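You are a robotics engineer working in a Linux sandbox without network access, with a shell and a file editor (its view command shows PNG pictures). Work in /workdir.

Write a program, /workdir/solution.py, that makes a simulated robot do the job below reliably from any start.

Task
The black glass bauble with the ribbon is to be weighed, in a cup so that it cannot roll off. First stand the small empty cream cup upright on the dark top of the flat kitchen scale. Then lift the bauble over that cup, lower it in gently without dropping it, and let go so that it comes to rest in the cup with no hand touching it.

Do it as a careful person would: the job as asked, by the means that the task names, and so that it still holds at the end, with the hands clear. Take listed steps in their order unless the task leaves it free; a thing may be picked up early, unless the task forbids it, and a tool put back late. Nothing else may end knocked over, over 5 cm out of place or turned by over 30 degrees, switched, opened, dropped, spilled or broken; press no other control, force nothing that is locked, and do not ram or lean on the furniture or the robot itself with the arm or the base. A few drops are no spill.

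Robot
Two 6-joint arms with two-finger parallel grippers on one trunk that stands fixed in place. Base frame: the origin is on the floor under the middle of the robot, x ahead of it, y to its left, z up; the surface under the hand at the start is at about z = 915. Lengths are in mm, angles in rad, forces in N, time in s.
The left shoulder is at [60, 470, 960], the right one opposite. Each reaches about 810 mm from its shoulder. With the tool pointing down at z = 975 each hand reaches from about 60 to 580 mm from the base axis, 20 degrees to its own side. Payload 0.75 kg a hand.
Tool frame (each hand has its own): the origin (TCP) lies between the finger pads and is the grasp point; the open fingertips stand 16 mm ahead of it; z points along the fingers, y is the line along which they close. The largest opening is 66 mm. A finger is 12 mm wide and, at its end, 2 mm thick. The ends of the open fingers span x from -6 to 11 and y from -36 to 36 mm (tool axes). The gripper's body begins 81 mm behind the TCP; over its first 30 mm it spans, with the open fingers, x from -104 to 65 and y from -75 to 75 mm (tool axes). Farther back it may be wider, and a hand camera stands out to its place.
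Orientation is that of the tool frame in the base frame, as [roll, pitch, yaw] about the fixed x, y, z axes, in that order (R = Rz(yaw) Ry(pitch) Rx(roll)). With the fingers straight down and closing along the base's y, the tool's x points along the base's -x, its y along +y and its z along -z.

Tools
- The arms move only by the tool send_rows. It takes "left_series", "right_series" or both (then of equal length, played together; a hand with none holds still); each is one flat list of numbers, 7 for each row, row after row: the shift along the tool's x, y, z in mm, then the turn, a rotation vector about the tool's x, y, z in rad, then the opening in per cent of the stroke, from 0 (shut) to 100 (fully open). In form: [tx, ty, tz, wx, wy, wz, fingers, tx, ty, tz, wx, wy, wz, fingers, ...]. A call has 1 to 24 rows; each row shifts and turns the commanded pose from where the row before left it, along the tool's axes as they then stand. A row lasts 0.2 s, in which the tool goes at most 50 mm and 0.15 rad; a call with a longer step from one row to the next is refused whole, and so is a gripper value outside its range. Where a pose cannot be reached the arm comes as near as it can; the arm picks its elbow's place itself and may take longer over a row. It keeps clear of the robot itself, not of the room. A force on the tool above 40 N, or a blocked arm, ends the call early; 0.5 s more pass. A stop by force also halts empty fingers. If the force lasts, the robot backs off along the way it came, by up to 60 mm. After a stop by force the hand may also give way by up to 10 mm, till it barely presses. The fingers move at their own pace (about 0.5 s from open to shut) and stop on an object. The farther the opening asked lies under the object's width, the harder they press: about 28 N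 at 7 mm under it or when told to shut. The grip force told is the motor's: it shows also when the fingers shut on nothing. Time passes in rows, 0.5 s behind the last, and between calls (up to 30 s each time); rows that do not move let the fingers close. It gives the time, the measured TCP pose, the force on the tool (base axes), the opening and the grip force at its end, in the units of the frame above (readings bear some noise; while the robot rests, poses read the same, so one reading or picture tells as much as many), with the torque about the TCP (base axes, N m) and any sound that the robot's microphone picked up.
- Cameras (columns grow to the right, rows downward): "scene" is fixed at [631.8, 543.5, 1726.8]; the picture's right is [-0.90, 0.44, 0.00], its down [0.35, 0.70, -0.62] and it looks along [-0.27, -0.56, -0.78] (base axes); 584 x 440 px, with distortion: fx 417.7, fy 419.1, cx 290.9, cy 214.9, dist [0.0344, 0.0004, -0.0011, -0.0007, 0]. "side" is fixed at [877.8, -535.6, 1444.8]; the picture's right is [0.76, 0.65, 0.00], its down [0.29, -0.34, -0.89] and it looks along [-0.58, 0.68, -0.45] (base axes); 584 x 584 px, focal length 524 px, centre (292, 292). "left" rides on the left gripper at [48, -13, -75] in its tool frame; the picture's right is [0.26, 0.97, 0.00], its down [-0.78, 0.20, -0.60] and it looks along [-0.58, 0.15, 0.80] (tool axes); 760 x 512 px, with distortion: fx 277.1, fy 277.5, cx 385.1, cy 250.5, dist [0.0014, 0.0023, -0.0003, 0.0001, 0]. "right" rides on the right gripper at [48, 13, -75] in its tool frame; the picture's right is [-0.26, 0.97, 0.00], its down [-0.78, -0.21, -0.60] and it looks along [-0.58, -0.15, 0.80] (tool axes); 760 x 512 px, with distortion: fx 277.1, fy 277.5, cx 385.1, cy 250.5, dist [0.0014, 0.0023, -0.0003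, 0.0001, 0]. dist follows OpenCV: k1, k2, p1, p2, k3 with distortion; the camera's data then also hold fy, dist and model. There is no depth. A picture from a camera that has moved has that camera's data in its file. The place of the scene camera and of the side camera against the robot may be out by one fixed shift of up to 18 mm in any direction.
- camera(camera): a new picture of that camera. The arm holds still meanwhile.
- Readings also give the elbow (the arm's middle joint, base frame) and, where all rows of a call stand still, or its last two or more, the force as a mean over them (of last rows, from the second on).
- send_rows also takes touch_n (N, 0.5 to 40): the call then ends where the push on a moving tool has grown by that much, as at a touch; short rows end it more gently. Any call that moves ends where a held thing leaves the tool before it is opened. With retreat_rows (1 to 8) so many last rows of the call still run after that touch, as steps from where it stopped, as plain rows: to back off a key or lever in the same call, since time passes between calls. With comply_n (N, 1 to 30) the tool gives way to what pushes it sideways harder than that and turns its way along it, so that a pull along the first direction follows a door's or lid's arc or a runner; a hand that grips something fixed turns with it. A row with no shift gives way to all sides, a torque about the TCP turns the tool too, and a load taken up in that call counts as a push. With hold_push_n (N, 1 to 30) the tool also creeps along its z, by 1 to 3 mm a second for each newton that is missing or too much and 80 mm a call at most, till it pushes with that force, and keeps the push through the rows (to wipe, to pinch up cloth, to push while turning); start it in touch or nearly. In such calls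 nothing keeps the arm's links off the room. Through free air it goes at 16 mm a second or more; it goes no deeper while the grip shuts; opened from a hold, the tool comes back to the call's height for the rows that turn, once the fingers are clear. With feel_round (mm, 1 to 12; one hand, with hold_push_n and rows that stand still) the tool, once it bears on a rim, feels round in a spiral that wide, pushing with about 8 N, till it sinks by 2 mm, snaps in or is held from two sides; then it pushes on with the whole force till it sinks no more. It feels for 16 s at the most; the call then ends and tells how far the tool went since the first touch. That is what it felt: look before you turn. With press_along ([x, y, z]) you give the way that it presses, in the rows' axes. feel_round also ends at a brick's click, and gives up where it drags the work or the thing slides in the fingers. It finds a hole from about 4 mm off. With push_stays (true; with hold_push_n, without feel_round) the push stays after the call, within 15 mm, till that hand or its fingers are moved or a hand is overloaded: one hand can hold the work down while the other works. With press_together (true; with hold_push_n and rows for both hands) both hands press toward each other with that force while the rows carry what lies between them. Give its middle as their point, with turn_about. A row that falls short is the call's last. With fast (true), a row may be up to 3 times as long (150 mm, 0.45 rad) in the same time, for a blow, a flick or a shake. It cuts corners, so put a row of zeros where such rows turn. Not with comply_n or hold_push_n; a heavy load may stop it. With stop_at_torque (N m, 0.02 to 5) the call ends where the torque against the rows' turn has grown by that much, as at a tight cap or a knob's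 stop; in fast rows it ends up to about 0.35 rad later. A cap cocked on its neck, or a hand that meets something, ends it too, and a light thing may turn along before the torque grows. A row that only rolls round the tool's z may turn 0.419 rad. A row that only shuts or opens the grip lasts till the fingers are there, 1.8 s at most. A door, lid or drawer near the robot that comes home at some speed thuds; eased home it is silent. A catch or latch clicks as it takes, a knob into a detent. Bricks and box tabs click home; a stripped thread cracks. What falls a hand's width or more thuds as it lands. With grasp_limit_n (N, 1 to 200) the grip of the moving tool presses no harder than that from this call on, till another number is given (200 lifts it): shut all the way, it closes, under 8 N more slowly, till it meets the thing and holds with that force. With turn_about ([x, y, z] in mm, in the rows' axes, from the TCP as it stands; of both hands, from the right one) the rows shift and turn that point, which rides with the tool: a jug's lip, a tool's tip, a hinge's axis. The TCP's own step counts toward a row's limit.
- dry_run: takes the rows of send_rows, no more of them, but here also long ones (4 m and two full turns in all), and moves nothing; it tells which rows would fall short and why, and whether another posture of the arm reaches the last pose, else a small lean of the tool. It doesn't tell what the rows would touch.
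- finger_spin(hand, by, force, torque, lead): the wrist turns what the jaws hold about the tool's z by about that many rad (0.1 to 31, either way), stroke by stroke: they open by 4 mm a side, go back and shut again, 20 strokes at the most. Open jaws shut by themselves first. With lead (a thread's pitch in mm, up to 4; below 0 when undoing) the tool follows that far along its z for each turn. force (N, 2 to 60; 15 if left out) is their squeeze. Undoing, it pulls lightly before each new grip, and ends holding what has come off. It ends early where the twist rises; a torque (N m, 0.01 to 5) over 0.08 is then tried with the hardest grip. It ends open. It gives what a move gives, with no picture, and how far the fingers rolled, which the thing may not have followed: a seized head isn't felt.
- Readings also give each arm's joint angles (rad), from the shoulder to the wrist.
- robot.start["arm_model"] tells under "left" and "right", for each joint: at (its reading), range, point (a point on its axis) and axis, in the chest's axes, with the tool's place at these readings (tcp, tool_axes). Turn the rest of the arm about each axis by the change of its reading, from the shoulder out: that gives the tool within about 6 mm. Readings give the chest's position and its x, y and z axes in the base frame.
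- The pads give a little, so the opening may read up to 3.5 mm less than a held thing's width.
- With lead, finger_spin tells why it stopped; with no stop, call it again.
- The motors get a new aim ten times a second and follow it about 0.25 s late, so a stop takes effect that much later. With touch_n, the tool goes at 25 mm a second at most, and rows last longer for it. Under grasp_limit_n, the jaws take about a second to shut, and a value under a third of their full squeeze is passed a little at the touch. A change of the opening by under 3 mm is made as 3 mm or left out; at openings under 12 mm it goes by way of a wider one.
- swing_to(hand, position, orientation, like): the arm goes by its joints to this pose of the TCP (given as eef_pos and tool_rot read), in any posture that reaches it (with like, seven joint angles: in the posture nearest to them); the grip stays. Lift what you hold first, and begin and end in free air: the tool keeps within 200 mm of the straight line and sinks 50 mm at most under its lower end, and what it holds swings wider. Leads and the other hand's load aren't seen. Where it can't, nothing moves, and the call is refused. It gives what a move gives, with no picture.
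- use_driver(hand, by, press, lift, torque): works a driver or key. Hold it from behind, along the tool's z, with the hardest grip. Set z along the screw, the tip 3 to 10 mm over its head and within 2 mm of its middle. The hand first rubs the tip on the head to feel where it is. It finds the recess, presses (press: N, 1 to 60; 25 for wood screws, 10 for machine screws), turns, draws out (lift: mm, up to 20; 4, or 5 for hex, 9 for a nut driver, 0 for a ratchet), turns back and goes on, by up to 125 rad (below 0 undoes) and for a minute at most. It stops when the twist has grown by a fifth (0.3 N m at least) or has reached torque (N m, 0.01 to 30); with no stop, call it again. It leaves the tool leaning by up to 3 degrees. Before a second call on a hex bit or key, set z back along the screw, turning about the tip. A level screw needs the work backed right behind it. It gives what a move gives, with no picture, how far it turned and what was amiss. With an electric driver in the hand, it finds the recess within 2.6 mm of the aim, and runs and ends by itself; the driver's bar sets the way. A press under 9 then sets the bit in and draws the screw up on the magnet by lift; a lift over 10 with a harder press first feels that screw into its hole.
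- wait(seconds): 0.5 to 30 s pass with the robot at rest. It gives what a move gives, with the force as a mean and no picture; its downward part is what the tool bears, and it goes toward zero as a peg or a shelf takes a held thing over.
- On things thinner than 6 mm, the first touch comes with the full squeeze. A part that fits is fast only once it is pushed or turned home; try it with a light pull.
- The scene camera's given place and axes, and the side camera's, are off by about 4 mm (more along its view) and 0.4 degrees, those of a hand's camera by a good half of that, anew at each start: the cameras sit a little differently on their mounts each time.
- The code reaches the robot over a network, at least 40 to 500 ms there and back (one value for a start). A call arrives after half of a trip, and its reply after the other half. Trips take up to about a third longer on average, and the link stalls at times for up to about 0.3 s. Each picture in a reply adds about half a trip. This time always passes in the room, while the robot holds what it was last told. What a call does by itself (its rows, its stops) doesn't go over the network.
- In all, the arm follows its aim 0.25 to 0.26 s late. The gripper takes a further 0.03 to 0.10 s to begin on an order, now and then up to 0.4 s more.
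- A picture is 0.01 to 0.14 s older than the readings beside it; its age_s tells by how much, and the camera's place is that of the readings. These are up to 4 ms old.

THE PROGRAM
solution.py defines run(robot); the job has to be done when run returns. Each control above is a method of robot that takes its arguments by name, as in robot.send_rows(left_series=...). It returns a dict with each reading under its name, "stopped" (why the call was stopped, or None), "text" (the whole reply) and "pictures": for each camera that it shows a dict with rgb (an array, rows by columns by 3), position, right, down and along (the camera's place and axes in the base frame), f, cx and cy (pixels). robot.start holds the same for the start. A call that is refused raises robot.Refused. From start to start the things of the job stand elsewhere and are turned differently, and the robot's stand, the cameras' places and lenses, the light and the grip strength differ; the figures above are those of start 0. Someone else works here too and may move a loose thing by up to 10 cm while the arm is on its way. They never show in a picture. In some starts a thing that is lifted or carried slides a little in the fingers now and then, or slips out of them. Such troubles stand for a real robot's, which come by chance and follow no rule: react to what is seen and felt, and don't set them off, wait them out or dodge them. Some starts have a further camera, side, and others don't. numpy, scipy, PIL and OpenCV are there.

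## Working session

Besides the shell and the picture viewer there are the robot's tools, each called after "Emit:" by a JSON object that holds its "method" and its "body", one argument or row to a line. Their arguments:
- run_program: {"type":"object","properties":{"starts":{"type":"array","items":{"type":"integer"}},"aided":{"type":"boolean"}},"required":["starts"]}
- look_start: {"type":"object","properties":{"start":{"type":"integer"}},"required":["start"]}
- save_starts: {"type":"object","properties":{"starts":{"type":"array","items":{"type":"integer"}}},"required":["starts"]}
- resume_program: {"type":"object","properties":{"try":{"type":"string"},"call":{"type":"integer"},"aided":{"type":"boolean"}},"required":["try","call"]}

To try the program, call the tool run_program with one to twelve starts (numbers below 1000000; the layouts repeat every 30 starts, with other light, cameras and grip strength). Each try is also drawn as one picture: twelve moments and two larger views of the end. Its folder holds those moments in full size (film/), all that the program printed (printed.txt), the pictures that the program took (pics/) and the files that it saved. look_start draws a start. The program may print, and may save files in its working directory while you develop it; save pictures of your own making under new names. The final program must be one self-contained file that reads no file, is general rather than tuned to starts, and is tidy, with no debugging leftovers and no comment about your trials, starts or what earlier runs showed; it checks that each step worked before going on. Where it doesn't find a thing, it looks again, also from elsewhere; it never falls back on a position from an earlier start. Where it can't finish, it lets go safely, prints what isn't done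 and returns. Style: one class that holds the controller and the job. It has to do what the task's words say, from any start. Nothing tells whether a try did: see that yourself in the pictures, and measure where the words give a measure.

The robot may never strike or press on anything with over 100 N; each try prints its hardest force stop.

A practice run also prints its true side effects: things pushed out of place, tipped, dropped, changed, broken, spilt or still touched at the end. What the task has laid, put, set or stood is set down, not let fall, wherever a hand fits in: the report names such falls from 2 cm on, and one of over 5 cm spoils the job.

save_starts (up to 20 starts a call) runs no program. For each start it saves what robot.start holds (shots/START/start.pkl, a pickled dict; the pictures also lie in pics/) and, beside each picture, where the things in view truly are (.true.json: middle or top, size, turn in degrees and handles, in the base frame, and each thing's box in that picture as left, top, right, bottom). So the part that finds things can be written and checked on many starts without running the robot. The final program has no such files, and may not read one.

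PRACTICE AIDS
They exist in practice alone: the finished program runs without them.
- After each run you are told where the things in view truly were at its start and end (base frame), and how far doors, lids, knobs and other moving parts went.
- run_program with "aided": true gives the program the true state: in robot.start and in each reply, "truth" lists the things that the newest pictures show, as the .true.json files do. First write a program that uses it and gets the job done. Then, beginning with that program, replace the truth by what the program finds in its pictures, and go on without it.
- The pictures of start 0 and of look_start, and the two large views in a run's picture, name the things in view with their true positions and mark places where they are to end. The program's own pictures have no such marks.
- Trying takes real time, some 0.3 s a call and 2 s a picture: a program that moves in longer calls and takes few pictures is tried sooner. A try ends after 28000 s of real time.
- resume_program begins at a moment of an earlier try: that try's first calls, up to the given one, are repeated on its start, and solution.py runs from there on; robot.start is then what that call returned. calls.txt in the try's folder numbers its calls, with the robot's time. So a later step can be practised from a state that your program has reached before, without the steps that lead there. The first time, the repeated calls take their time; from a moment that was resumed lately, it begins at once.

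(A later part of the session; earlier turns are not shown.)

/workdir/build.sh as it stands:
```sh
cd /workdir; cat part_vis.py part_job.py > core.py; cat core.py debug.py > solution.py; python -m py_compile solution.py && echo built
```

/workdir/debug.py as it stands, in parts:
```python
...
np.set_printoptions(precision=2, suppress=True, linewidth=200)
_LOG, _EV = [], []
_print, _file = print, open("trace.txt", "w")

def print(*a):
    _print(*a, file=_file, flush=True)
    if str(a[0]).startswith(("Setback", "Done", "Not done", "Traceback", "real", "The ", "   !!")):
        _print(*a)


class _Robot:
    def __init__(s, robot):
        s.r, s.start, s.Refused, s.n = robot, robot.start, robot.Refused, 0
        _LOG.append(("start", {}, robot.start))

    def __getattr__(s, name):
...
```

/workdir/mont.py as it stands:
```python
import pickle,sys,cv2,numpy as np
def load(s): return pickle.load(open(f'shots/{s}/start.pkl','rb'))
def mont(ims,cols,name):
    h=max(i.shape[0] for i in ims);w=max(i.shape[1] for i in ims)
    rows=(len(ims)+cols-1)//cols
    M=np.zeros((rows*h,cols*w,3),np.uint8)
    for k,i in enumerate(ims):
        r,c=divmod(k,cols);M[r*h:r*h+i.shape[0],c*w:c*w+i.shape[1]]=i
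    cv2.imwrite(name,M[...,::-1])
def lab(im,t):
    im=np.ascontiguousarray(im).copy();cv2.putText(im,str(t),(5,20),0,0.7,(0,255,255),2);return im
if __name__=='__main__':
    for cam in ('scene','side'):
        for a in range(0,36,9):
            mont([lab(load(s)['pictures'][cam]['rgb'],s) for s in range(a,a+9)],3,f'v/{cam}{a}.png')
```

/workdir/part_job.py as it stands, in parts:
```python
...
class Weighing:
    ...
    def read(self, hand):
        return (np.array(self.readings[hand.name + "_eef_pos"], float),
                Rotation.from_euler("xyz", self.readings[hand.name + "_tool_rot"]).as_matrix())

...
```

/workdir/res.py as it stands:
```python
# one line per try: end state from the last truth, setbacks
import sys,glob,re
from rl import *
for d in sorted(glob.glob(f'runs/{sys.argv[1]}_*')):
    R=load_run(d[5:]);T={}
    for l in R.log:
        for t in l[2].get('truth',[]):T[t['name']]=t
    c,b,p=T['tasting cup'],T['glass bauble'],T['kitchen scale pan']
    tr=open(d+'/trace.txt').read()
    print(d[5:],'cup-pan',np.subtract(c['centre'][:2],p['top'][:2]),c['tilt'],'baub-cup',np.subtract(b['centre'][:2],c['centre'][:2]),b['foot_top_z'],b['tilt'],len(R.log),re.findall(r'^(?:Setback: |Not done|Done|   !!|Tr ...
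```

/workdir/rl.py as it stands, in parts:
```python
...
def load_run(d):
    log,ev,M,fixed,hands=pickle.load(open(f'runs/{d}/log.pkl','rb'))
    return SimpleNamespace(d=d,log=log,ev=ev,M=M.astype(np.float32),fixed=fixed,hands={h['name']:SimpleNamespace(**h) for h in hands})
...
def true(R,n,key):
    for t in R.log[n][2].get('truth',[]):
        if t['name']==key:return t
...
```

Emit:
{"method": "run_program", "body": {
  "starts": [32,41,42,43,44,45,46,47,48,49,50,51],
  "aided": true
}}

```text
start 32: the program ran to its end; ended at 160 s after 115 calls; force stops 0; side effects: none; picture: runs/013_start32/film.png
truly, at the start (base frame, mm): tasting cup middle [464.0, -268.0, 948.0], turned 158.0 degrees; kitchen scale pan top [510.0, -68.0, 933.0], turned 180.0 degrees; glass bauble middle [432.0, 262.0, 1005.0], turned 38.0 degrees; kitchen scale middle [510.0, -50.0, 924.0], turned 180.0 degrees; kitchen scale tare button middle [455.0, 36.0, 934.0], slid to -0.0 (shut 0.0, open 2.0)
truly, at the end (base frame, mm): tasting cup middle [499.0, -58.0, 966.0], turned -175.0 degrees; kitchen scale pan top [510.0, -68.0, 933.0], turned 180.0 degrees; glass bauble middle [501.0, -47.0, 1027.0], turned -37.0 degrees; film lid middle [676.0, -500.0, 973.0], its own corners [[650.0, -464.0, 972.0], [650.0, -536.0, 972.0], [710.0, -536.0, 972.0], [710.0, -464.0, 972.0]], 100% lying open
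truly, parts that move: kitchen scale tare button slides from 0 (shut) to 2 (open) mm: -0 at the start, -0 to -0 on the way, -0 at the end; linen drawer slides from 0 (shut) to 410 (open) mm: 0 at the start, 0 to 0 on the way, 0 at the end
Setback: the cup is not where it was.
Done: the bauble rests in the cup on the scale.
real 315 clock 160.5 calls 115

start 41: the program ran to its end; ended at 155 s after 102 calls; force stops 0; side effects: none; picture: runs/013_start41/film.png
truly, at the start (base frame, mm): tasting cup middle [464.0, -359.0, 948.0], turned -85.0 degrees; kitchen scale pan top [427.0, -68.0, 933.0], turned 180.0 degrees; glass bauble middle [397.0, 247.0, 1005.0], turned -161.0 degrees; kitchen scale middle [427.0, -50.0, 924.0], turned 180.0 degrees; kitchen scale tare button middle [372.0, 36.0, 934.0], slid to -0.0 (shut 0.0, open 2.0)
truly, at the end (base frame, mm): tasting cup middle [426.0, -50.0, 966.0], turned -47.0 degrees; glass bauble middle [448.0, -78.0, 1022.0], turned -177.0 degrees; film lid middle [626.0, -500.0, 973.0], its own corners [[600.0, -464.0, 972.0], [600.0, -536.0, 972.0], [660.0, -536.0, 972.0], [660.0, -464.0, 972.0]], 100% lying open; rice cup middle [630.0, -500.0, 944.0], turned -90.0 degrees
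truly, parts that move: kitchen scale tare button slides from 0 (shut) to 2 (open) mm: -0 at the start, -0 to -0 on the way, -0 at the end; linen drawer slides from 0 (shut) to 410 (open) mm: 0 at the start, 0 to 0 on the way, 0 at the end
Done: the bauble rests in the cup on the scale.
real 287 clock 154.6 calls 102

start 42: the program ran to its end; ended at 201 s after 111 calls; force stops 0; side effects: none; picture: runs/013_start42/film.png
truly, at the start (base frame, mm): tasting cup middle [472.0, -392.0, 948.0], turned -156.0 degrees; kitchen scale pan top [497.0, -68.0, 933.0], turned 180.0 degrees; glass bauble middle [467.0, 269.0, 1005.0], turned 71.0 degrees; kitchen scale middle [497.0, -50.0, 924.0], turned 180.0 degrees; kitchen scale tare button middle [442.0, 36.0, 934.0], slid to -0.0 (shut 0.0, open 2.0); sponge middle [630.0, 390.0, 931.0]
truly, at the end (base frame, mm): tasting cup middle [484.0, -54.0, 966.0], turned -130.0 degrees; kitchen scale pan top [497.0, -68.0, 933.0], turned -180.0 degrees; glass bauble middle [502.0, -86.0, 1019.0], turned 46.0 degrees; film lid middle [576.0, -500.0, 973.0], its own corners [[550.0, -464.0, 972.0], [550.0, -536.0, 972.0], [610.0, -536.0, 972.0], [610.0, -464.0, 972.0]], 100% lying open; rice cup middle [580.0, -500.0, 944.0], turned -90.0 degrees; sponge middle [630.0, 390.0, 931.0]
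truly, parts that move: kitchen scale tare button slides from 0 (shut) to 2 (open) mm: -0 at the start, -0 to -0 on the way, -0 at the end; dial turns from 0 (shut) to 355 (open) degrees: 0 at the start, 0 to 0 on the way, 0 at the end; linen drawer slides from 0 (shut) to 410 (open) mm: 0 at the start, 0 to 0 on the way, 0 at the end
Done: the bauble rests in the cup on the scale.
real 350 clock 201.0 calls 111

start 43: the program ran to its end; ended at 174 s after 112 calls; force stops 0; side effects: none; picture: runs/013_start43/film.png
truly, at the start (base frame, mm): tasting cup middle [582.0, -216.0, 948.0], turned 71.0 degrees; kitchen scale pan top [540.0, -18.0, 933.0], turned 180.0 degrees; glass bauble middle [585.0, 168.0, 1005.0], turned 179.0 degrees; kitchen scale tare button middle [485.0, 86.0, 934.0], slid to -0.0 (shut 0.0, open 2.0); kitchen scale middle [540.0, 0.0, 924.0], turned 180.0 degrees
truly, at the end (base frame, mm): tasting cup middle [523.0, -8.0, 966.0], turned 101.0 degrees; kitchen scale pan top [540.0, -18.0, 933.0], turned 180.0 degrees; glass bauble middle [548.0, -34.0, 1022.0], turned 164.0 degrees; film lid middle [626.0, -450.0, 973.0], its own corners [[600.0, -414.0, 972.0], [600.0, -486.0, 972.0], [660.0, -486.0, 972.0], [660.0, -414.0, 972.0]], 100% lying open; rice cup middle [630.0, -450.0, 944.0], turned -90.0 degrees
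truly, parts that move: kitchen scale tare button slides from 0 (shut) to 2 (open) mm: -0 at the start, -0 to -0 on the way, -0 at the end; dial turns from 0 (shut) to 355 (open) degrees: 0 at the start, 0 to 0 on the way, 0 at the end; linen drawer slides from 0 (shut) to 410 (open) mm: 0 at the start, 0 to 0 on the way, 0 at the end
Done: the bauble rests in the cup on the scale.
real 307 clock 174.3 calls 112

start 44: the program ran to its end; ended at 274 s after 163 calls; force stops 0; side effects: none; picture: runs/013_start44/film.png
truly, at the start (base frame, mm): tasting cup middle [612.0, -191.0, 948.0], turned -54.0 degrees; kitchen scale pan top [550.0, 61.0, 933.0], turned 180.0 degrees; glass bauble middle [443.0, 414.0, 1005.0], turned 176.0 degrees; film lid middle [576.0, -450.0, 973.0], its own corners [[550.0, -414.0, 972.0], [550.0, -486.0, 972.0], [610.0, -486.0, 972.0], [610.0, -414.0, 972.0]], 100% lying open; kitchen scale tare button middle [495.0, 165.0, 934.0], slid to -0.0 (shut 0.0, open 2.0); rice cup middle [580.0, -450.0, 944.0], turned -90.0 degrees; kitchen scale middle [550.0, 79.0, 924.0], turned 180.0 degrees; cereal bowl middle [610.0, -640.0, 949.0], turned -180.0 degrees
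truly, at the end (base frame, mm): tasting cup middle [538.0, 40.0, 966.0], turned -7.0 degrees; kitchen scale pan top [550.0, 61.0, 933.0], turned -180.0 degrees; glass bauble middle [561.0, 13.0, 1021.0], turned 144.0 degrees; film lid middle [576.0, -450.0, 973.0], its own corners [[550.0, -414.0, 972.0], [550.0, -486.0, 972.0], [610.0, -486.0, 972.0], [610.0, -414.0, 972.0]], 100% lying open; rice cup middle [580.0, -450.0, 944.0], turned -90.0 degrees; sponge middle [630.0, 440.0, 931.0]; cereal bowl middle [610.0, -640.0, 949.0], turned -180.0 degrees; kitchen scale tare button middle [495.0, 165.0, 934.0], slid to -0.0 (shut 0.0, open 2.0)
truly, parts that move: kitchen scale tare button slides from 0 (shut) to 2 (open) mm: -0 at the start, -0 to -0 on the way, -0 at the end; dial turns from 0 (shut) to 355 (open) degrees: 0 at the start, 0 to 0 on the way, 0 at the end; linen drawer slides from 0 (shut) to 410 (open) mm: 0 at the start, 0 to 0 on the way, 0 at the end
Setback: the cup is not where it was.
Done: the bauble rests in the cup on the scale.
real 532 clock 273.4 calls 163

start 45: the program ran to its end; ended at 163 s after 95 calls; force stops 0; side effects: none; picture: runs/013_start45/film.png
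truly, at the start (base frame, mm): tasting cup middle [486.0, -63.0, 948.0], turned 46.0 degrees; kitchen scale pan top [550.0, 145.0, 933.0], turned 180.0 degrees; glass bauble middle [535.0, 338.0, 1005.0], turned -91.0 degrees; kitchen scale tare button middle [495.0, 249.0, 934.0], slid to -0.0 (shut 0.0, open 2.0); film lid middle [576.0, -400.0, 973.0], its own corners [[550.0, -364.0, 972.0], [550.0, -436.0, 972.0], [610.0, -436.0, 972.0], [610.0, -364.0, 972.0]], 100% lying open; kitchen scale middle [550.0, 163.0, 924.0], turned 180.0 degrees; rice cup middle [580.0, -400.0, 944.0], turned -90.0 degrees; cereal bowl middle [610.0, -590.0, 949.0], turned -180.0 degrees
truly, at the end (base frame, mm): tasting cup middle [550.0, 142.0, 966.0], turned 63.0 degrees; kitchen scale pan top [550.0, 145.0, 933.0], turned -180.0 degrees; glass bauble middle [582.0, 129.0, 1012.0], turned -113.0 degrees; film lid middle [576.0, -400.0, 973.0], its own corners [[550.0, -364.0, 972.0], [550.0, -436.0, 972.0], [610.0, -436.0, 972.0], [610.0, -364.0, 972.0]], 100% lying open; rice cup middle [580.0, -400.0, 944.0], turned -90.0 degrees; kitchen scale tare button middle [495.0, 249.0, 934.0], slid to -0.0 (shut 0.0, open 2.0); cereal bowl middle [610.0, -590.0, 949.0], turned -180.0 degrees; sponge middle [630.0, 490.0, 931.0]
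truly, parts that move: kitchen scale tare button slides from 0 (shut) to 2 (open) mm: -0 at the start, -0 to -0 on the way, -0 at the end; linen drawer slides from 0 (shut) to 410 (open) mm: 0 at the start, 0 to 0 on the way, 0 at the end
Done: the bauble rests in the cup on the scale.
real 307 clock 163.2 calls 95

start 46: the program ran to its end; ended at 286 s after 179 calls; force stops 0; side effects: none; picture: runs/013_start46/film.png
truly, at the start (base frame, mm): tasting cup middle [600.0, -290.0, 948.0], turned -65.0 degrees; kitchen scale pan top [600.0, -66.0, 933.0], turned 180.0 degrees; glass bauble middle [610.0, 172.0, 1005.0], turned 129.0 degrees
truly, at the end (base frame, mm): tasting cup middle [600.0, -75.0, 966.0], turned -54.0 degrees; kitchen scale pan top [600.0, -66.0, 933.0], turned 180.0 degrees; glass bauble middle [631.0, -57.0, 1023.0], turned 97.0 degrees; film lid middle [626.0, -550.0, 973.0], its own corners [[600.0, -514.0, 972.0], [600.0, -586.0, 972.0], [660.0, -586.0, 972.0], [660.0, -514.0, 972.0]], 100% lying open; rice cup middle [630.0, -550.0, 944.0], turned -90.0 degrees
truly, parts that move: kitchen scale tare button slides from 0 (shut) to 2 (open) mm: -0 at the start, -0 to -0 on the way, -0 at the end; dial turns from 0 (shut) to 355 (open) degrees: 0 at the start, 0 to 0 on the way, 0 at the end; linen drawer slides from 0 (shut) to 410 (open) mm: 0 at the start, 0 to 0 on the way, 0 at the end
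Done: the bauble rests in the cup on the scale.
real 477 clock 285.4 calls 179

start 47: the program ran to its end; ended at 178 s after 132 calls; force stops 0; side effects: none; picture: runs/013_start47/film.png
truly, at the start (base frame, mm): tasting cup middle [409.0, -108.0, 948.0], turned -58.0 degrees; kitchen scale pan top [550.0, 87.0, 933.0], turned 180.0 degrees; glass bauble middle [420.0, 317.0, 1005.0], turned 164.0 degrees; kitchen scale tare button middle [495.0, 191.0, 934.0], slid to -0.0 (shut 0.0, open 2.0); film lid middle [576.0, -400.0, 973.0], its own corners [[550.0, -364.0, 972.0], [550.0, -436.0, 972.0], [610.0, -436.0, 972.0], [610.0, -364.0, 972.0]], 100% lying open; rice cup middle [580.0, -400.0, 944.0], turned -90.0 degrees; kitchen scale middle [550.0, 105.0, 924.0], turned 180.0 degrees; cereal bowl middle [610.0, -590.0, 949.0], turned -180.0 degrees
truly, at the end (base frame, mm): tasting cup middle [552.0, 88.0, 966.0], turned -42.0 degrees; kitchen scale pan top [550.0, 87.0, 933.0], turned 180.0 degrees; glass bauble middle [582.0, 67.0, 1021.0], turned 155.0 degrees; film lid middle [576.0, -400.0, 973.0], its own corners [[550.0, -364.0, 972.0], [550.0, -436.0, 972.0], [610.0, -436.0, 972.0], [610.0, -364.0, 972.0]], 100% lying open; rice cup middle [580.0, -400.0, 944.0], turned -90.0 degrees; cereal bowl middle [610.0, -590.0, 949.0], turned -180.0 degrees; sponge middle [630.0, 490.0, 931.0]; kitchen scale tare button middle [495.0, 191.0, 934.0], slid to -0.0 (shut 0.0, open 2.0)
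truly, parts that move: kitchen scale tare button slides from 0 (shut) to 2 (open) mm: -0 at the start, -0 to -0 on the way, -0 at the end; linen drawer slides from 0 (shut) to 410 (open) mm: 0 at the start, 0 to 0 on the way, 0 at the end
Done: the bauble rests in the cup on the scale.
real 337 clock 178.1 calls 132

start 48: the program ran to its end; ended at 192 s after 97 calls; force stops 0; side effects: none; picture: runs/013_start48/film.png
truly, at the start (base frame, mm): tasting cup middle [461.0, -237.0, 948.0], turned -61.0 degrees; kitchen scale pan top [496.0, 32.0, 933.0], turned 180.0 degrees; glass bauble middle [527.0, 219.0, 1005.0], turned -71.0 degrees; kitchen scale tare button middle [441.0, 136.0, 934.0], slid to -0.0 (shut 0.0, open 2.0); kitchen scale middle [496.0, 50.0, 924.0], turned 180.0 degrees
truly, at the end (base frame, mm): tasting cup middle [499.0, 37.0, 966.0], turned -42.0 degrees; glass bauble middle [527.0, 12.0, 1020.0], turned -89.0 degrees; kitchen scale tare button middle [441.0, 136.0, 934.0], slid to -0.0 (shut 0.0, open 2.0); film lid middle [676.0, -400.0, 973.0], its own corners [[650.0, -364.0, 972.0], [650.0, -436.0, 972.0], [710.0, -436.0, 972.0], [710.0, -364.0, 972.0]], 100% lying open
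truly, parts that move: kitchen scale tare button slides from 0 (shut) to 2 (open) mm: -0 at the start, -0 to -0 on the way, -0 at the end; cutlery drawer slides from 0 (shut) to 410 (open) mm: 0 at the start, 0 to 0 on the way, 0 at the end; linen drawer slides from 0 (shut) to 410 (open) mm: 0 at the start, 0 to 0 on the way, 0 at the end
Done: the bauble rests in the cup on the scale.
real 320 clock 191.3 calls 97

start 49: the program ran to its end; ended at 223 s after 145 calls; force stops 0; side effects: none; picture: runs/013_start49/film.png
truly, at the start (base frame, mm): tasting cup middle [533.0, -184.0, 948.0], turned -53.0 degrees; kitchen scale pan top [550.0, 72.0, 933.0], turned 180.0 degrees; glass bauble middle [402.0, 283.0, 1005.0], turned 50.0 degrees; kitchen scale tare button middle [495.0, 176.0, 934.0], slid to -0.0 (shut 0.0, open 2.0); kitchen scale middle [550.0, 90.0, 924.0], turned 180.0 degrees
truly, at the end (base frame, mm): tasting cup middle [553.0, 76.0, 966.0], turned -12.0 degrees; kitchen scale pan top [550.0, 72.0, 933.0], turned 180.0 degrees; glass bauble middle [583.0, 55.0, 1020.0], turned 44.0 degrees; film lid middle [576.0, -500.0, 973.0], its own corners [[550.0, -464.0, 972.0], [550.0, -536.0, 972.0], [610.0, -536.0, 972.0], [610.0, -464.0, 972.0]], 100% lying open; rice cup middle [580.0, -500.0, 944.0], turned -90.0 degrees; sponge middle [630.0, 390.0, 931.0]; kitchen scale tare button middle [495.0, 176.0, 934.0], slid to -0.0 (shut 0.0, open 2.0); cereal bowl middle [610.0, -690.0, 949.0], turned 180.0 degrees
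truly, parts that move: kitchen scale tare button slides from 0 (shut) to 2 (open) mm: -0 at the start, -0 to -0 on the way, -0 at the end; linen drawer slides from 0 (shut) to 410 (open) mm: 0 at the start, 0 to 0 on the way, 0 at the end; dial turns from 0 (shut) to 355 (open) degrees: 0 at the start, 0 to 0 on the way, 0 at the end
Done: the bauble rests in the cup on the scale.
real 424 clock 223.2 calls 145

start 50: the program ran to its end; ended at 150 s after 106 calls; force stops 0; side effects: none; picture: runs/013_start50/film.png
truly, at the start (base frame, mm): tasting cup middle [367.0, -203.0, 948.0], turned -86.0 degrees; kitchen scale pan top [432.0, -18.0, 933.0], turned 180.0 degrees; glass bauble middle [324.0, 180.0, 1005.0], turned 52.0 degrees; kitchen scale middle [432.0, 0.0, 924.0], turned 180.0 degrees; kitchen scale tare button middle [377.0, 86.0, 934.0], slid to -0.0 (shut 0.0, open 2.0); sponge middle [680.0, 440.0, 931.0]
truly, at the end (base frame, mm): tasting cup middle [436.0, -18.0, 966.0], turned -79.0 degrees; kitchen scale pan top [432.0, -18.0, 933.0], turned 180.0 degrees; glass bauble middle [457.0, -48.0, 1019.0], turned 52.0 degrees; film lid middle [626.0, -450.0, 973.0], its own corners [[600.0, -414.0, 972.0], [600.0, -486.0, 972.0], [660.0, -486.0, 972.0], [660.0, -414.0, 972.0]], 100% lying open; rice cup middle [630.0, -450.0, 944.0], turned -90.0 degrees
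truly, parts that move: kitchen scale tare button slides from 0 (shut) to 2 (open) mm: -0 at the start, -0 to -0 on the way, -0 at the end; linen drawer slides from 0 (shut) to 410 (open) mm: 0 at the start, 0 to 0 on the way, 0 at the end
Done: the bauble rests in the cup on the scale.
real 287 clock 150.1 calls 106

start 51: the program ran to its end; ended at 272 s after 171 calls; force stops 0; side effects: none; picture: runs/013_start51/film.png
truly, at the start (base frame, mm): tasting cup middle [501.0, -478.0, 948.0], turned -154.0 degrees; kitchen scale pan top [582.0, -168.0, 933.0], turned 180.0 degrees; glass bauble middle [602.0, 180.0, 1005.0], turned 40.0 degrees; kitchen scale tare button middle [527.0, -64.0, 934.0], slid to -0.0 (shut 0.0, open 2.0); kitchen scale middle [582.0, -150.0, 924.0], turned 180.0 degrees; sponge middle [630.0, 290.0, 931.0]
truly, at the end (base frame, mm): tasting cup middle [580.0, -166.0, 966.0], turned -118.0 degrees; kitchen scale pan top [582.0, -168.0, 933.0], turned 180.0 degrees; glass bauble middle [610.0, -144.0, 1020.0], turned 1.0 degrees; film lid middle [576.0, -600.0, 973.0], its own corners [[550.0, -564.0, 972.0], [550.0, -636.0, 972.0], [610.0, -636.0, 972.0], [610.0, -564.0, 972.0]], 100% lying open; rice cup middle [580.0, -600.0, 944.0], turned -90.0 degrees; sponge middle [630.0, 290.0, 931.0]
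truly, parts that move: kitchen scale tare button slides from 0 (shut) to 2 (open) mm: -0 at the start, -0 to -0 on the way, -0 at the end; dial turns from 0 (shut) to 355 (open) degrees: 0 at the start, 0 to 0 on the way, 0 at the end; linen drawer slides from 0 (shut) to 410 (open) mm: 0 at the start, 0 to 0 on the way, 0 at the end
Setback: the cup is not where it was.
Done: the bauble rests in the cup on the scale.
real 496 clock 272.2 calls 171
```

```bash
cd /workdir; cp core.py good_v2.py; OMP_NUM_THREADS=1 python res.py 013 | tr -s ' '; cat t21.py; for d in runs/013_*; do echo $d; grep -h "watch_held" $d/trace.txt | awk '{printf "%s ", $0 ~ /xx/ ? "" : ""}' ; grep -h "watch_held" $d/trace.txt | sed -E 's/.*q ([-0-9.]+)->([-0-9.]+) by (\[[^]]*\]) true \[(.*)\]/\1>\2/' | tr '\n' ' '; echo; done
```

```text
013_start32 cup-pan [-11. 10.] 0 baub-cup [ 2. 11.] [937.0, 1118.0] 0 116 ['the cup is not where it was.', ': the bauble rests in the cup on the sca']
013_start41 cup-pan [-1. 18.] 0 baub-cup [ 22. -28.] [927.0, 1118.0] 23 103 [': the bauble rests in the cup on the sca']
013_start42 cup-pan [-13. 14.] 0 baub-cup [ 18. -32.] [927.0, 1112.0] 28 112 [': the bauble rests in the cup on the sca']
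013_start43 cup-pan [-17. 10.] 0 baub-cup [ 25. -26.] [927.0, 1116.0] 24 113 [': the bauble rests in the cup on the sca']
013_start44 cup-pan [-12. -21.] 0 baub-cup [ 23. -27.] [929.0, 1114.0] 25 164 ['the cup is not where it was.', ': the bauble rests in the cup on the sca']
013_start45 cup-pan [ 0. -3.] 0 baub-cup [ 32. -13.] [928.0, 1096.0] 40 96 [': the bauble rests in the cup on the sca']
013_start46 cup-pan [ 0. -9.] 0 baub-cup [31. 18.] [928.0, 1118.0] 22 180 [': the bauble rests in the cup on the sca']
013_start47 cup-pan [2. 1.] 0 baub-cup [ 30. -21.] [929.0, 1114.0] 25 133 [': the bauble rests in the cup on the sca']
013_start48 cup-pan [3. 5.] 0 baub-cup [ 28. -25.] [925.0, 1115.0] 27 98 [': the bauble rests in the cup on the sca']
013_start49 cup-pan [3. 4.] 0 baub-cup [ 30. -21.] [926.0, 1114.0] 27 146 [': the bauble rests in the cup on the sca']
013_start50 cup-pan [4. 0.] 0 baub-cup [ 21. -30.] [926.0, 1112.0] 29 107 [': the bauble rests in the cup on the sca']
013_start51 cup-pan [-2. 2.] 0 baub-cup [30. 22.] [926.0, 1115.0] 26 172 ['the cup is not where it was.', ': the bauble rests in the cup on the sca']
from rl import *
ims=[]
for d in sys.argv[1:]:
    R=load_run(d);e=R.ev[-1];cup=e['places']['cup']
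    for cam in('scene','side',e['hand']):
        n=max(i for i,l in enumerate(R.log) if cam in l[2]['pictures'] and i<=e['n']);p=picture(R,n,cam);v=make_view(p)
        v.pos,v.axes=R.fixed[cam] if cam in R.fixed else (e['pos'],e['axes'])
        u=project(v,cup[:3]+75*UP);k=zoom(v,cup[:3]+75*UP);s=int(220*k)
        im=cv2.resize(cv2.getRectSubPix(p['rgb'],(s,s),tuple(map(float,u))),(400,400),interpolation=cv2.INTER_CUBIC)
        ims.append(lab(im if cam in R.fixed else im[::-1,::-1],d[9:]+cam))
mont([ims[i] for j in range(3) for i in range(j,len(ims),3)],len(ims)//3,'v/a.png')
runs/013_start32
         0.13>0.53 0.34>0.48 0.26>0.45 0.55>0.57 0.56>0.58 0.43>0.52 0.33>0.51 0.58>0.61 0.51>0.57 
runs/013_start41
         -0.12>0.58 0.49>0.49 0.40>0.46 0.66>0.70 0.64>0.67 0.28>0.56 0.53>0.56 0.58>0.64 0.55>0.64 
runs/013_start42
         0.04>0.53 0.31>0.43 0.25>0.44 0.57>0.59 0.41>0.56 0.37>0.50 0.40>0.62 0.53>0.61 0.53>0.61 
runs/013_start43
         0.02>0.58 0.48>0.50 0.51>0.53 0.58>0.61 0.61>0.63 0.21>0.56 0.42>0.45 0.58>0.61 0.53>0.56 
runs/013_start44
               -0.13>0.59 0.53>0.54 0.35>0.38 0.47>0.53 0.51>0.56 0.48>0.55 0.05>0.56 0.46>0.52 0.45>0.51 0.50>0.62 0.46>0.65 0.15>0.63 0.39>0.52 0.57>0.62 0.56>0.56 
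runs/013_start45
        0.20>0.48 0.23>0.42 0.41>0.43 0.47>0.50 0.18>0.58 0.49>0.52 0.54>0.58 0.42>0.47 
runs/013_start46
              0.06>0.48 0.32>0.38 0.40>0.49 0.33>0.52 0.50>0.52 0.48>0.58 0.39>0.54 0.58>0.61 0.56>0.61 0.40>0.64 0.63>0.64 0.63>0.66 0.61>0.63 0.65>0.65 
runs/013_start47
           0.09>0.38 0.22>0.28 0.11>0.52 0.53>0.55 0.29>0.52 0.52>0.54 0.53>0.64 0.43>0.56 0.41>0.52 0.44>0.58 0.42>0.56 
runs/013_start48
        0.06>0.42 0.31>0.33 0.26>0.31 0.33>0.40 0.31>0.55 0.38>0.52 0.52>0.61 0.47>0.60 
runs/013_start49
            -0.13>0.48 0.33>0.38 0.45>0.51 0.39>0.48 0.22>0.56 0.49>0.51 0.47>0.57 0.56>0.65 0.37>0.53 0.43>0.53 0.53>0.61 0.35>0.49 
runs/013_start50
          0.17>0.45 0.34>0.35 0.41>0.42 0.50>0.56 0.49>0.56 0.50>0.57 0.05>0.55 0.54>0.55 0.58>0.62 0.61>0.61 
runs/013_start51
             0.29>0.51 0.44>0.44 0.47>0.54 0.64>0.65 0.23>0.57 0.41>0.49 0.39>0.54 0.37>0.48 0.57>0.65 0.52>0.65 0.57>0.65 0.49>0.63 0.53>0.65 
```

```bash
cd /workdir && echo "no side:"; for i in $(seq 0 79); do ls shots/$i/pics | grep -q side || echo -n "$i "; done; echo; OMP_NUM_THREADS=1 python - <<'E' | tr -s ' '
from rl import *
for d in sorted(glob.glob('runs/013_*')+glob.glob('runs/009_*')):
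    R=load_run(d[5:]);o=d[5:];ref=None
    for e in R.ev:
        if e['hold'] is None:ref=None;continue
        key='tasting cup' if abs(e['hold'][1])>20 else 'glass bauble';t=true(R,e['n'],key)
        if t is None:continue
        r=[l[2] for l in R.log[:e['n']+1] if 'clock' in l[2]][-1];p=np.array(r[e['hand']+'_eef_pos']);A=Rotation.from_euler('xyz',r[e['hand']+'_tool_rot']).as_matrix()
        c=(np.array(t['centre'])-p)@A
        if ref is None:ref=c;o+=f' |{key[0]} w{e["opening"]:.1f}'
        else:o+=f' {np.linalg.norm(c-ref):.0f}/{t["tilt"]}'
    print(o)
E
```

```text
no side:

009_start30 |t w4.0 1/4 1/1 2/2 |t w4.8 1/5 3/3 2/5 |g w14.1 2/4 22/15 16/6 15/6
009_start31 |t w4.5 1/4 1/1 3/3 |g w17.1 1/4 10/14 6/7 6/7 7/7
009_start32 |t w4.4 1/4 1/2 2/2
009_start34 |t w5.7 1/4 2/2 1/3 |g w14.9 2/5 5/14 2/5
009_start35 |t w4.1 1/4 3/2 2/4 |g w15.4 1/4 2/5 3/4
009_start36 |t w6.1 1/3 2/2 1/3 1/3 |g w16.9 1/5 1/14 0/6
009_start37 |t w5.2 2/5 2/2 2/5 |g w15.1 1/6 2/14 1/7 1/7
009_start38 |t w5.0 2/5 2/3 4/4 |g w14.5 1/6 12/15 7/7 7/7
009_start39 |t w5.1 1/4 2/1 2/4 |g w14.7 1/3 8/17 6/9
009_start40 |t w4.8 3/5 5/3 4/4 |t w6.6 1/3 4/2 5/2 |g w16.1 1/3 6/4 4/3
013_start32 |t w5.5 1/5 1/2 1/3 2/3 |g w15.5 1/5 3/7 3/3
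013_start41 |t w4.3 1/5 5/3 4/4 6/5 |g w17.2 1/4 12/15 7/6
013_start42 |t w4.8 1/5 3/3 2/4 |g w14.7 1/4 2/14 2/5 2/6
013_start43 |t w5.0 0/5 1/3 3/4 1/5 |g w15.8 1/3 1/15 1/7
013_start44 |t w4.1 1/4 1/3 1/5 2/5 1/4 |t w6.2 1/3 2/0 2/4 2/3 |g w17.0 1/4 3/16 3/8
013_start45 |t w6.5 2/4 2/1 2/4 |g w17.0 1/4 4/15 2/6
013_start46 |t w8.1 1/5 1/3 1/4 2/4 |g w16.5 1/4 2/3 2/3 |g w17.2 0/3 2/13 1/4 1/5
013_start47 |t w5.0 1/4 2/2 3/4 |g w17.3 1/5 4/15 3/6 3/6 3/6 3/6
013_start48 |t w7.1 1/4 0/1 2/2 |g w15.2 1/4 5/15 4/7
013_start49 |t w5.0 1/3 2/1 2/2 |t w4.8 1/2 2/1 2/2 |g w17.4 1/5 1/17 2/8
013_start50 |t w3.8 1/4 1/2 1/2 2/2 2/3 |g w14.1 1/4 4/17 2/8
013_start51 |t w4.3 0/3 2/1 1/1 |g w14.8 1/2 2/0 2/1 |g w16.8 1/4 3/14 2/5 2/6
```

View /workdir/runs/013_start45/film.png

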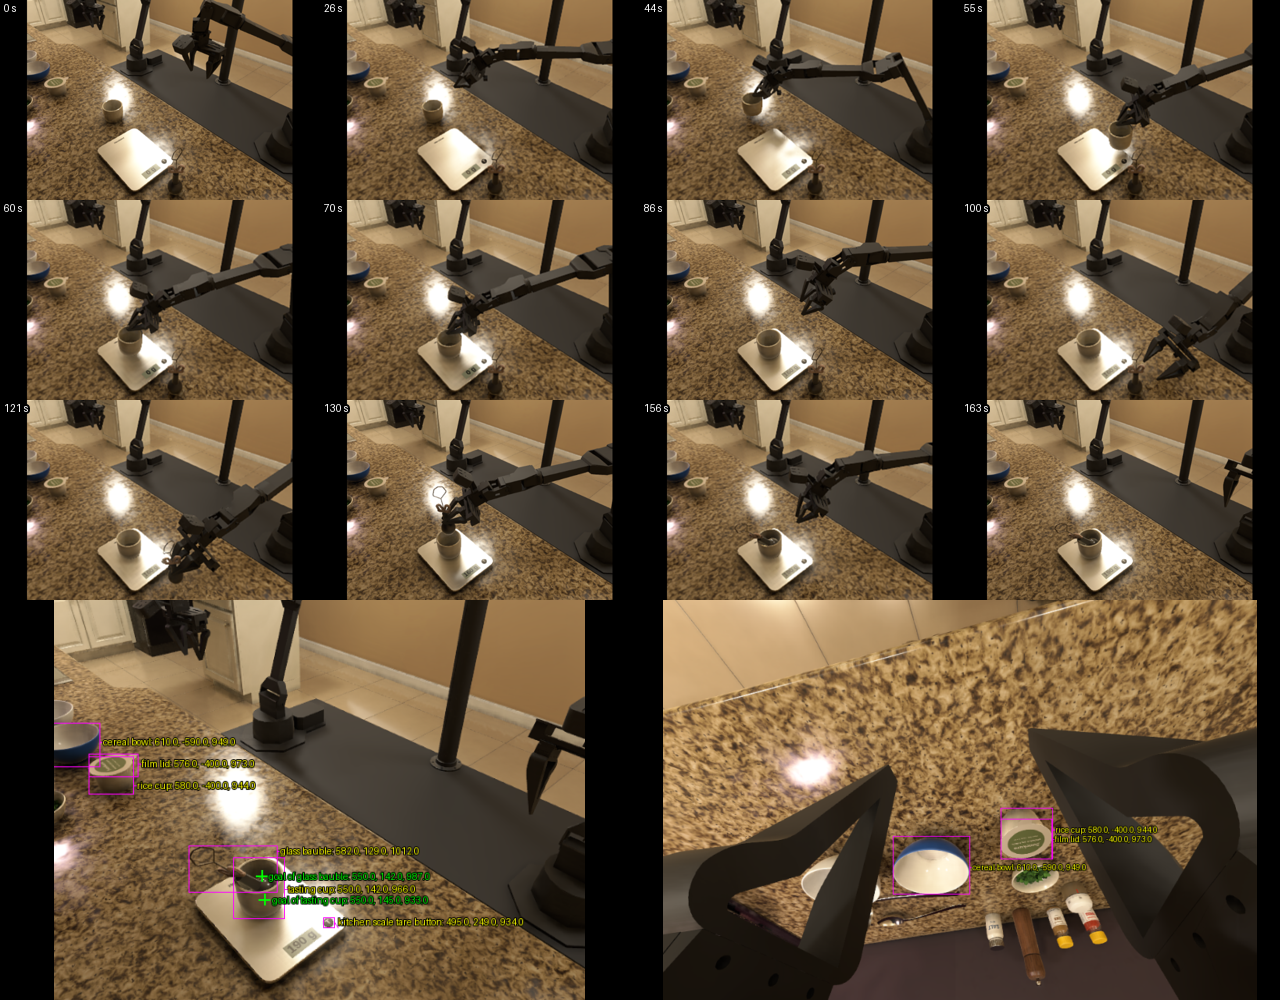

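```bash
cd /workdir && python - <<'E'
d=open('debug.py').read()
d=d.replace('''        _LOG.append(("start", {}, robot.start))
''','''        if _NO_SIDE:
            s.start["pictures"].pop("side", None)
        _LOG.append(("start", {}, robot.start))
''').replace("_LOG, _EV = [], []","_LOG, _EV = [], []\n_NO_SIDE = True")
open('debug.py','w').write(d)
E
sh build.sh
```

```text
built
```

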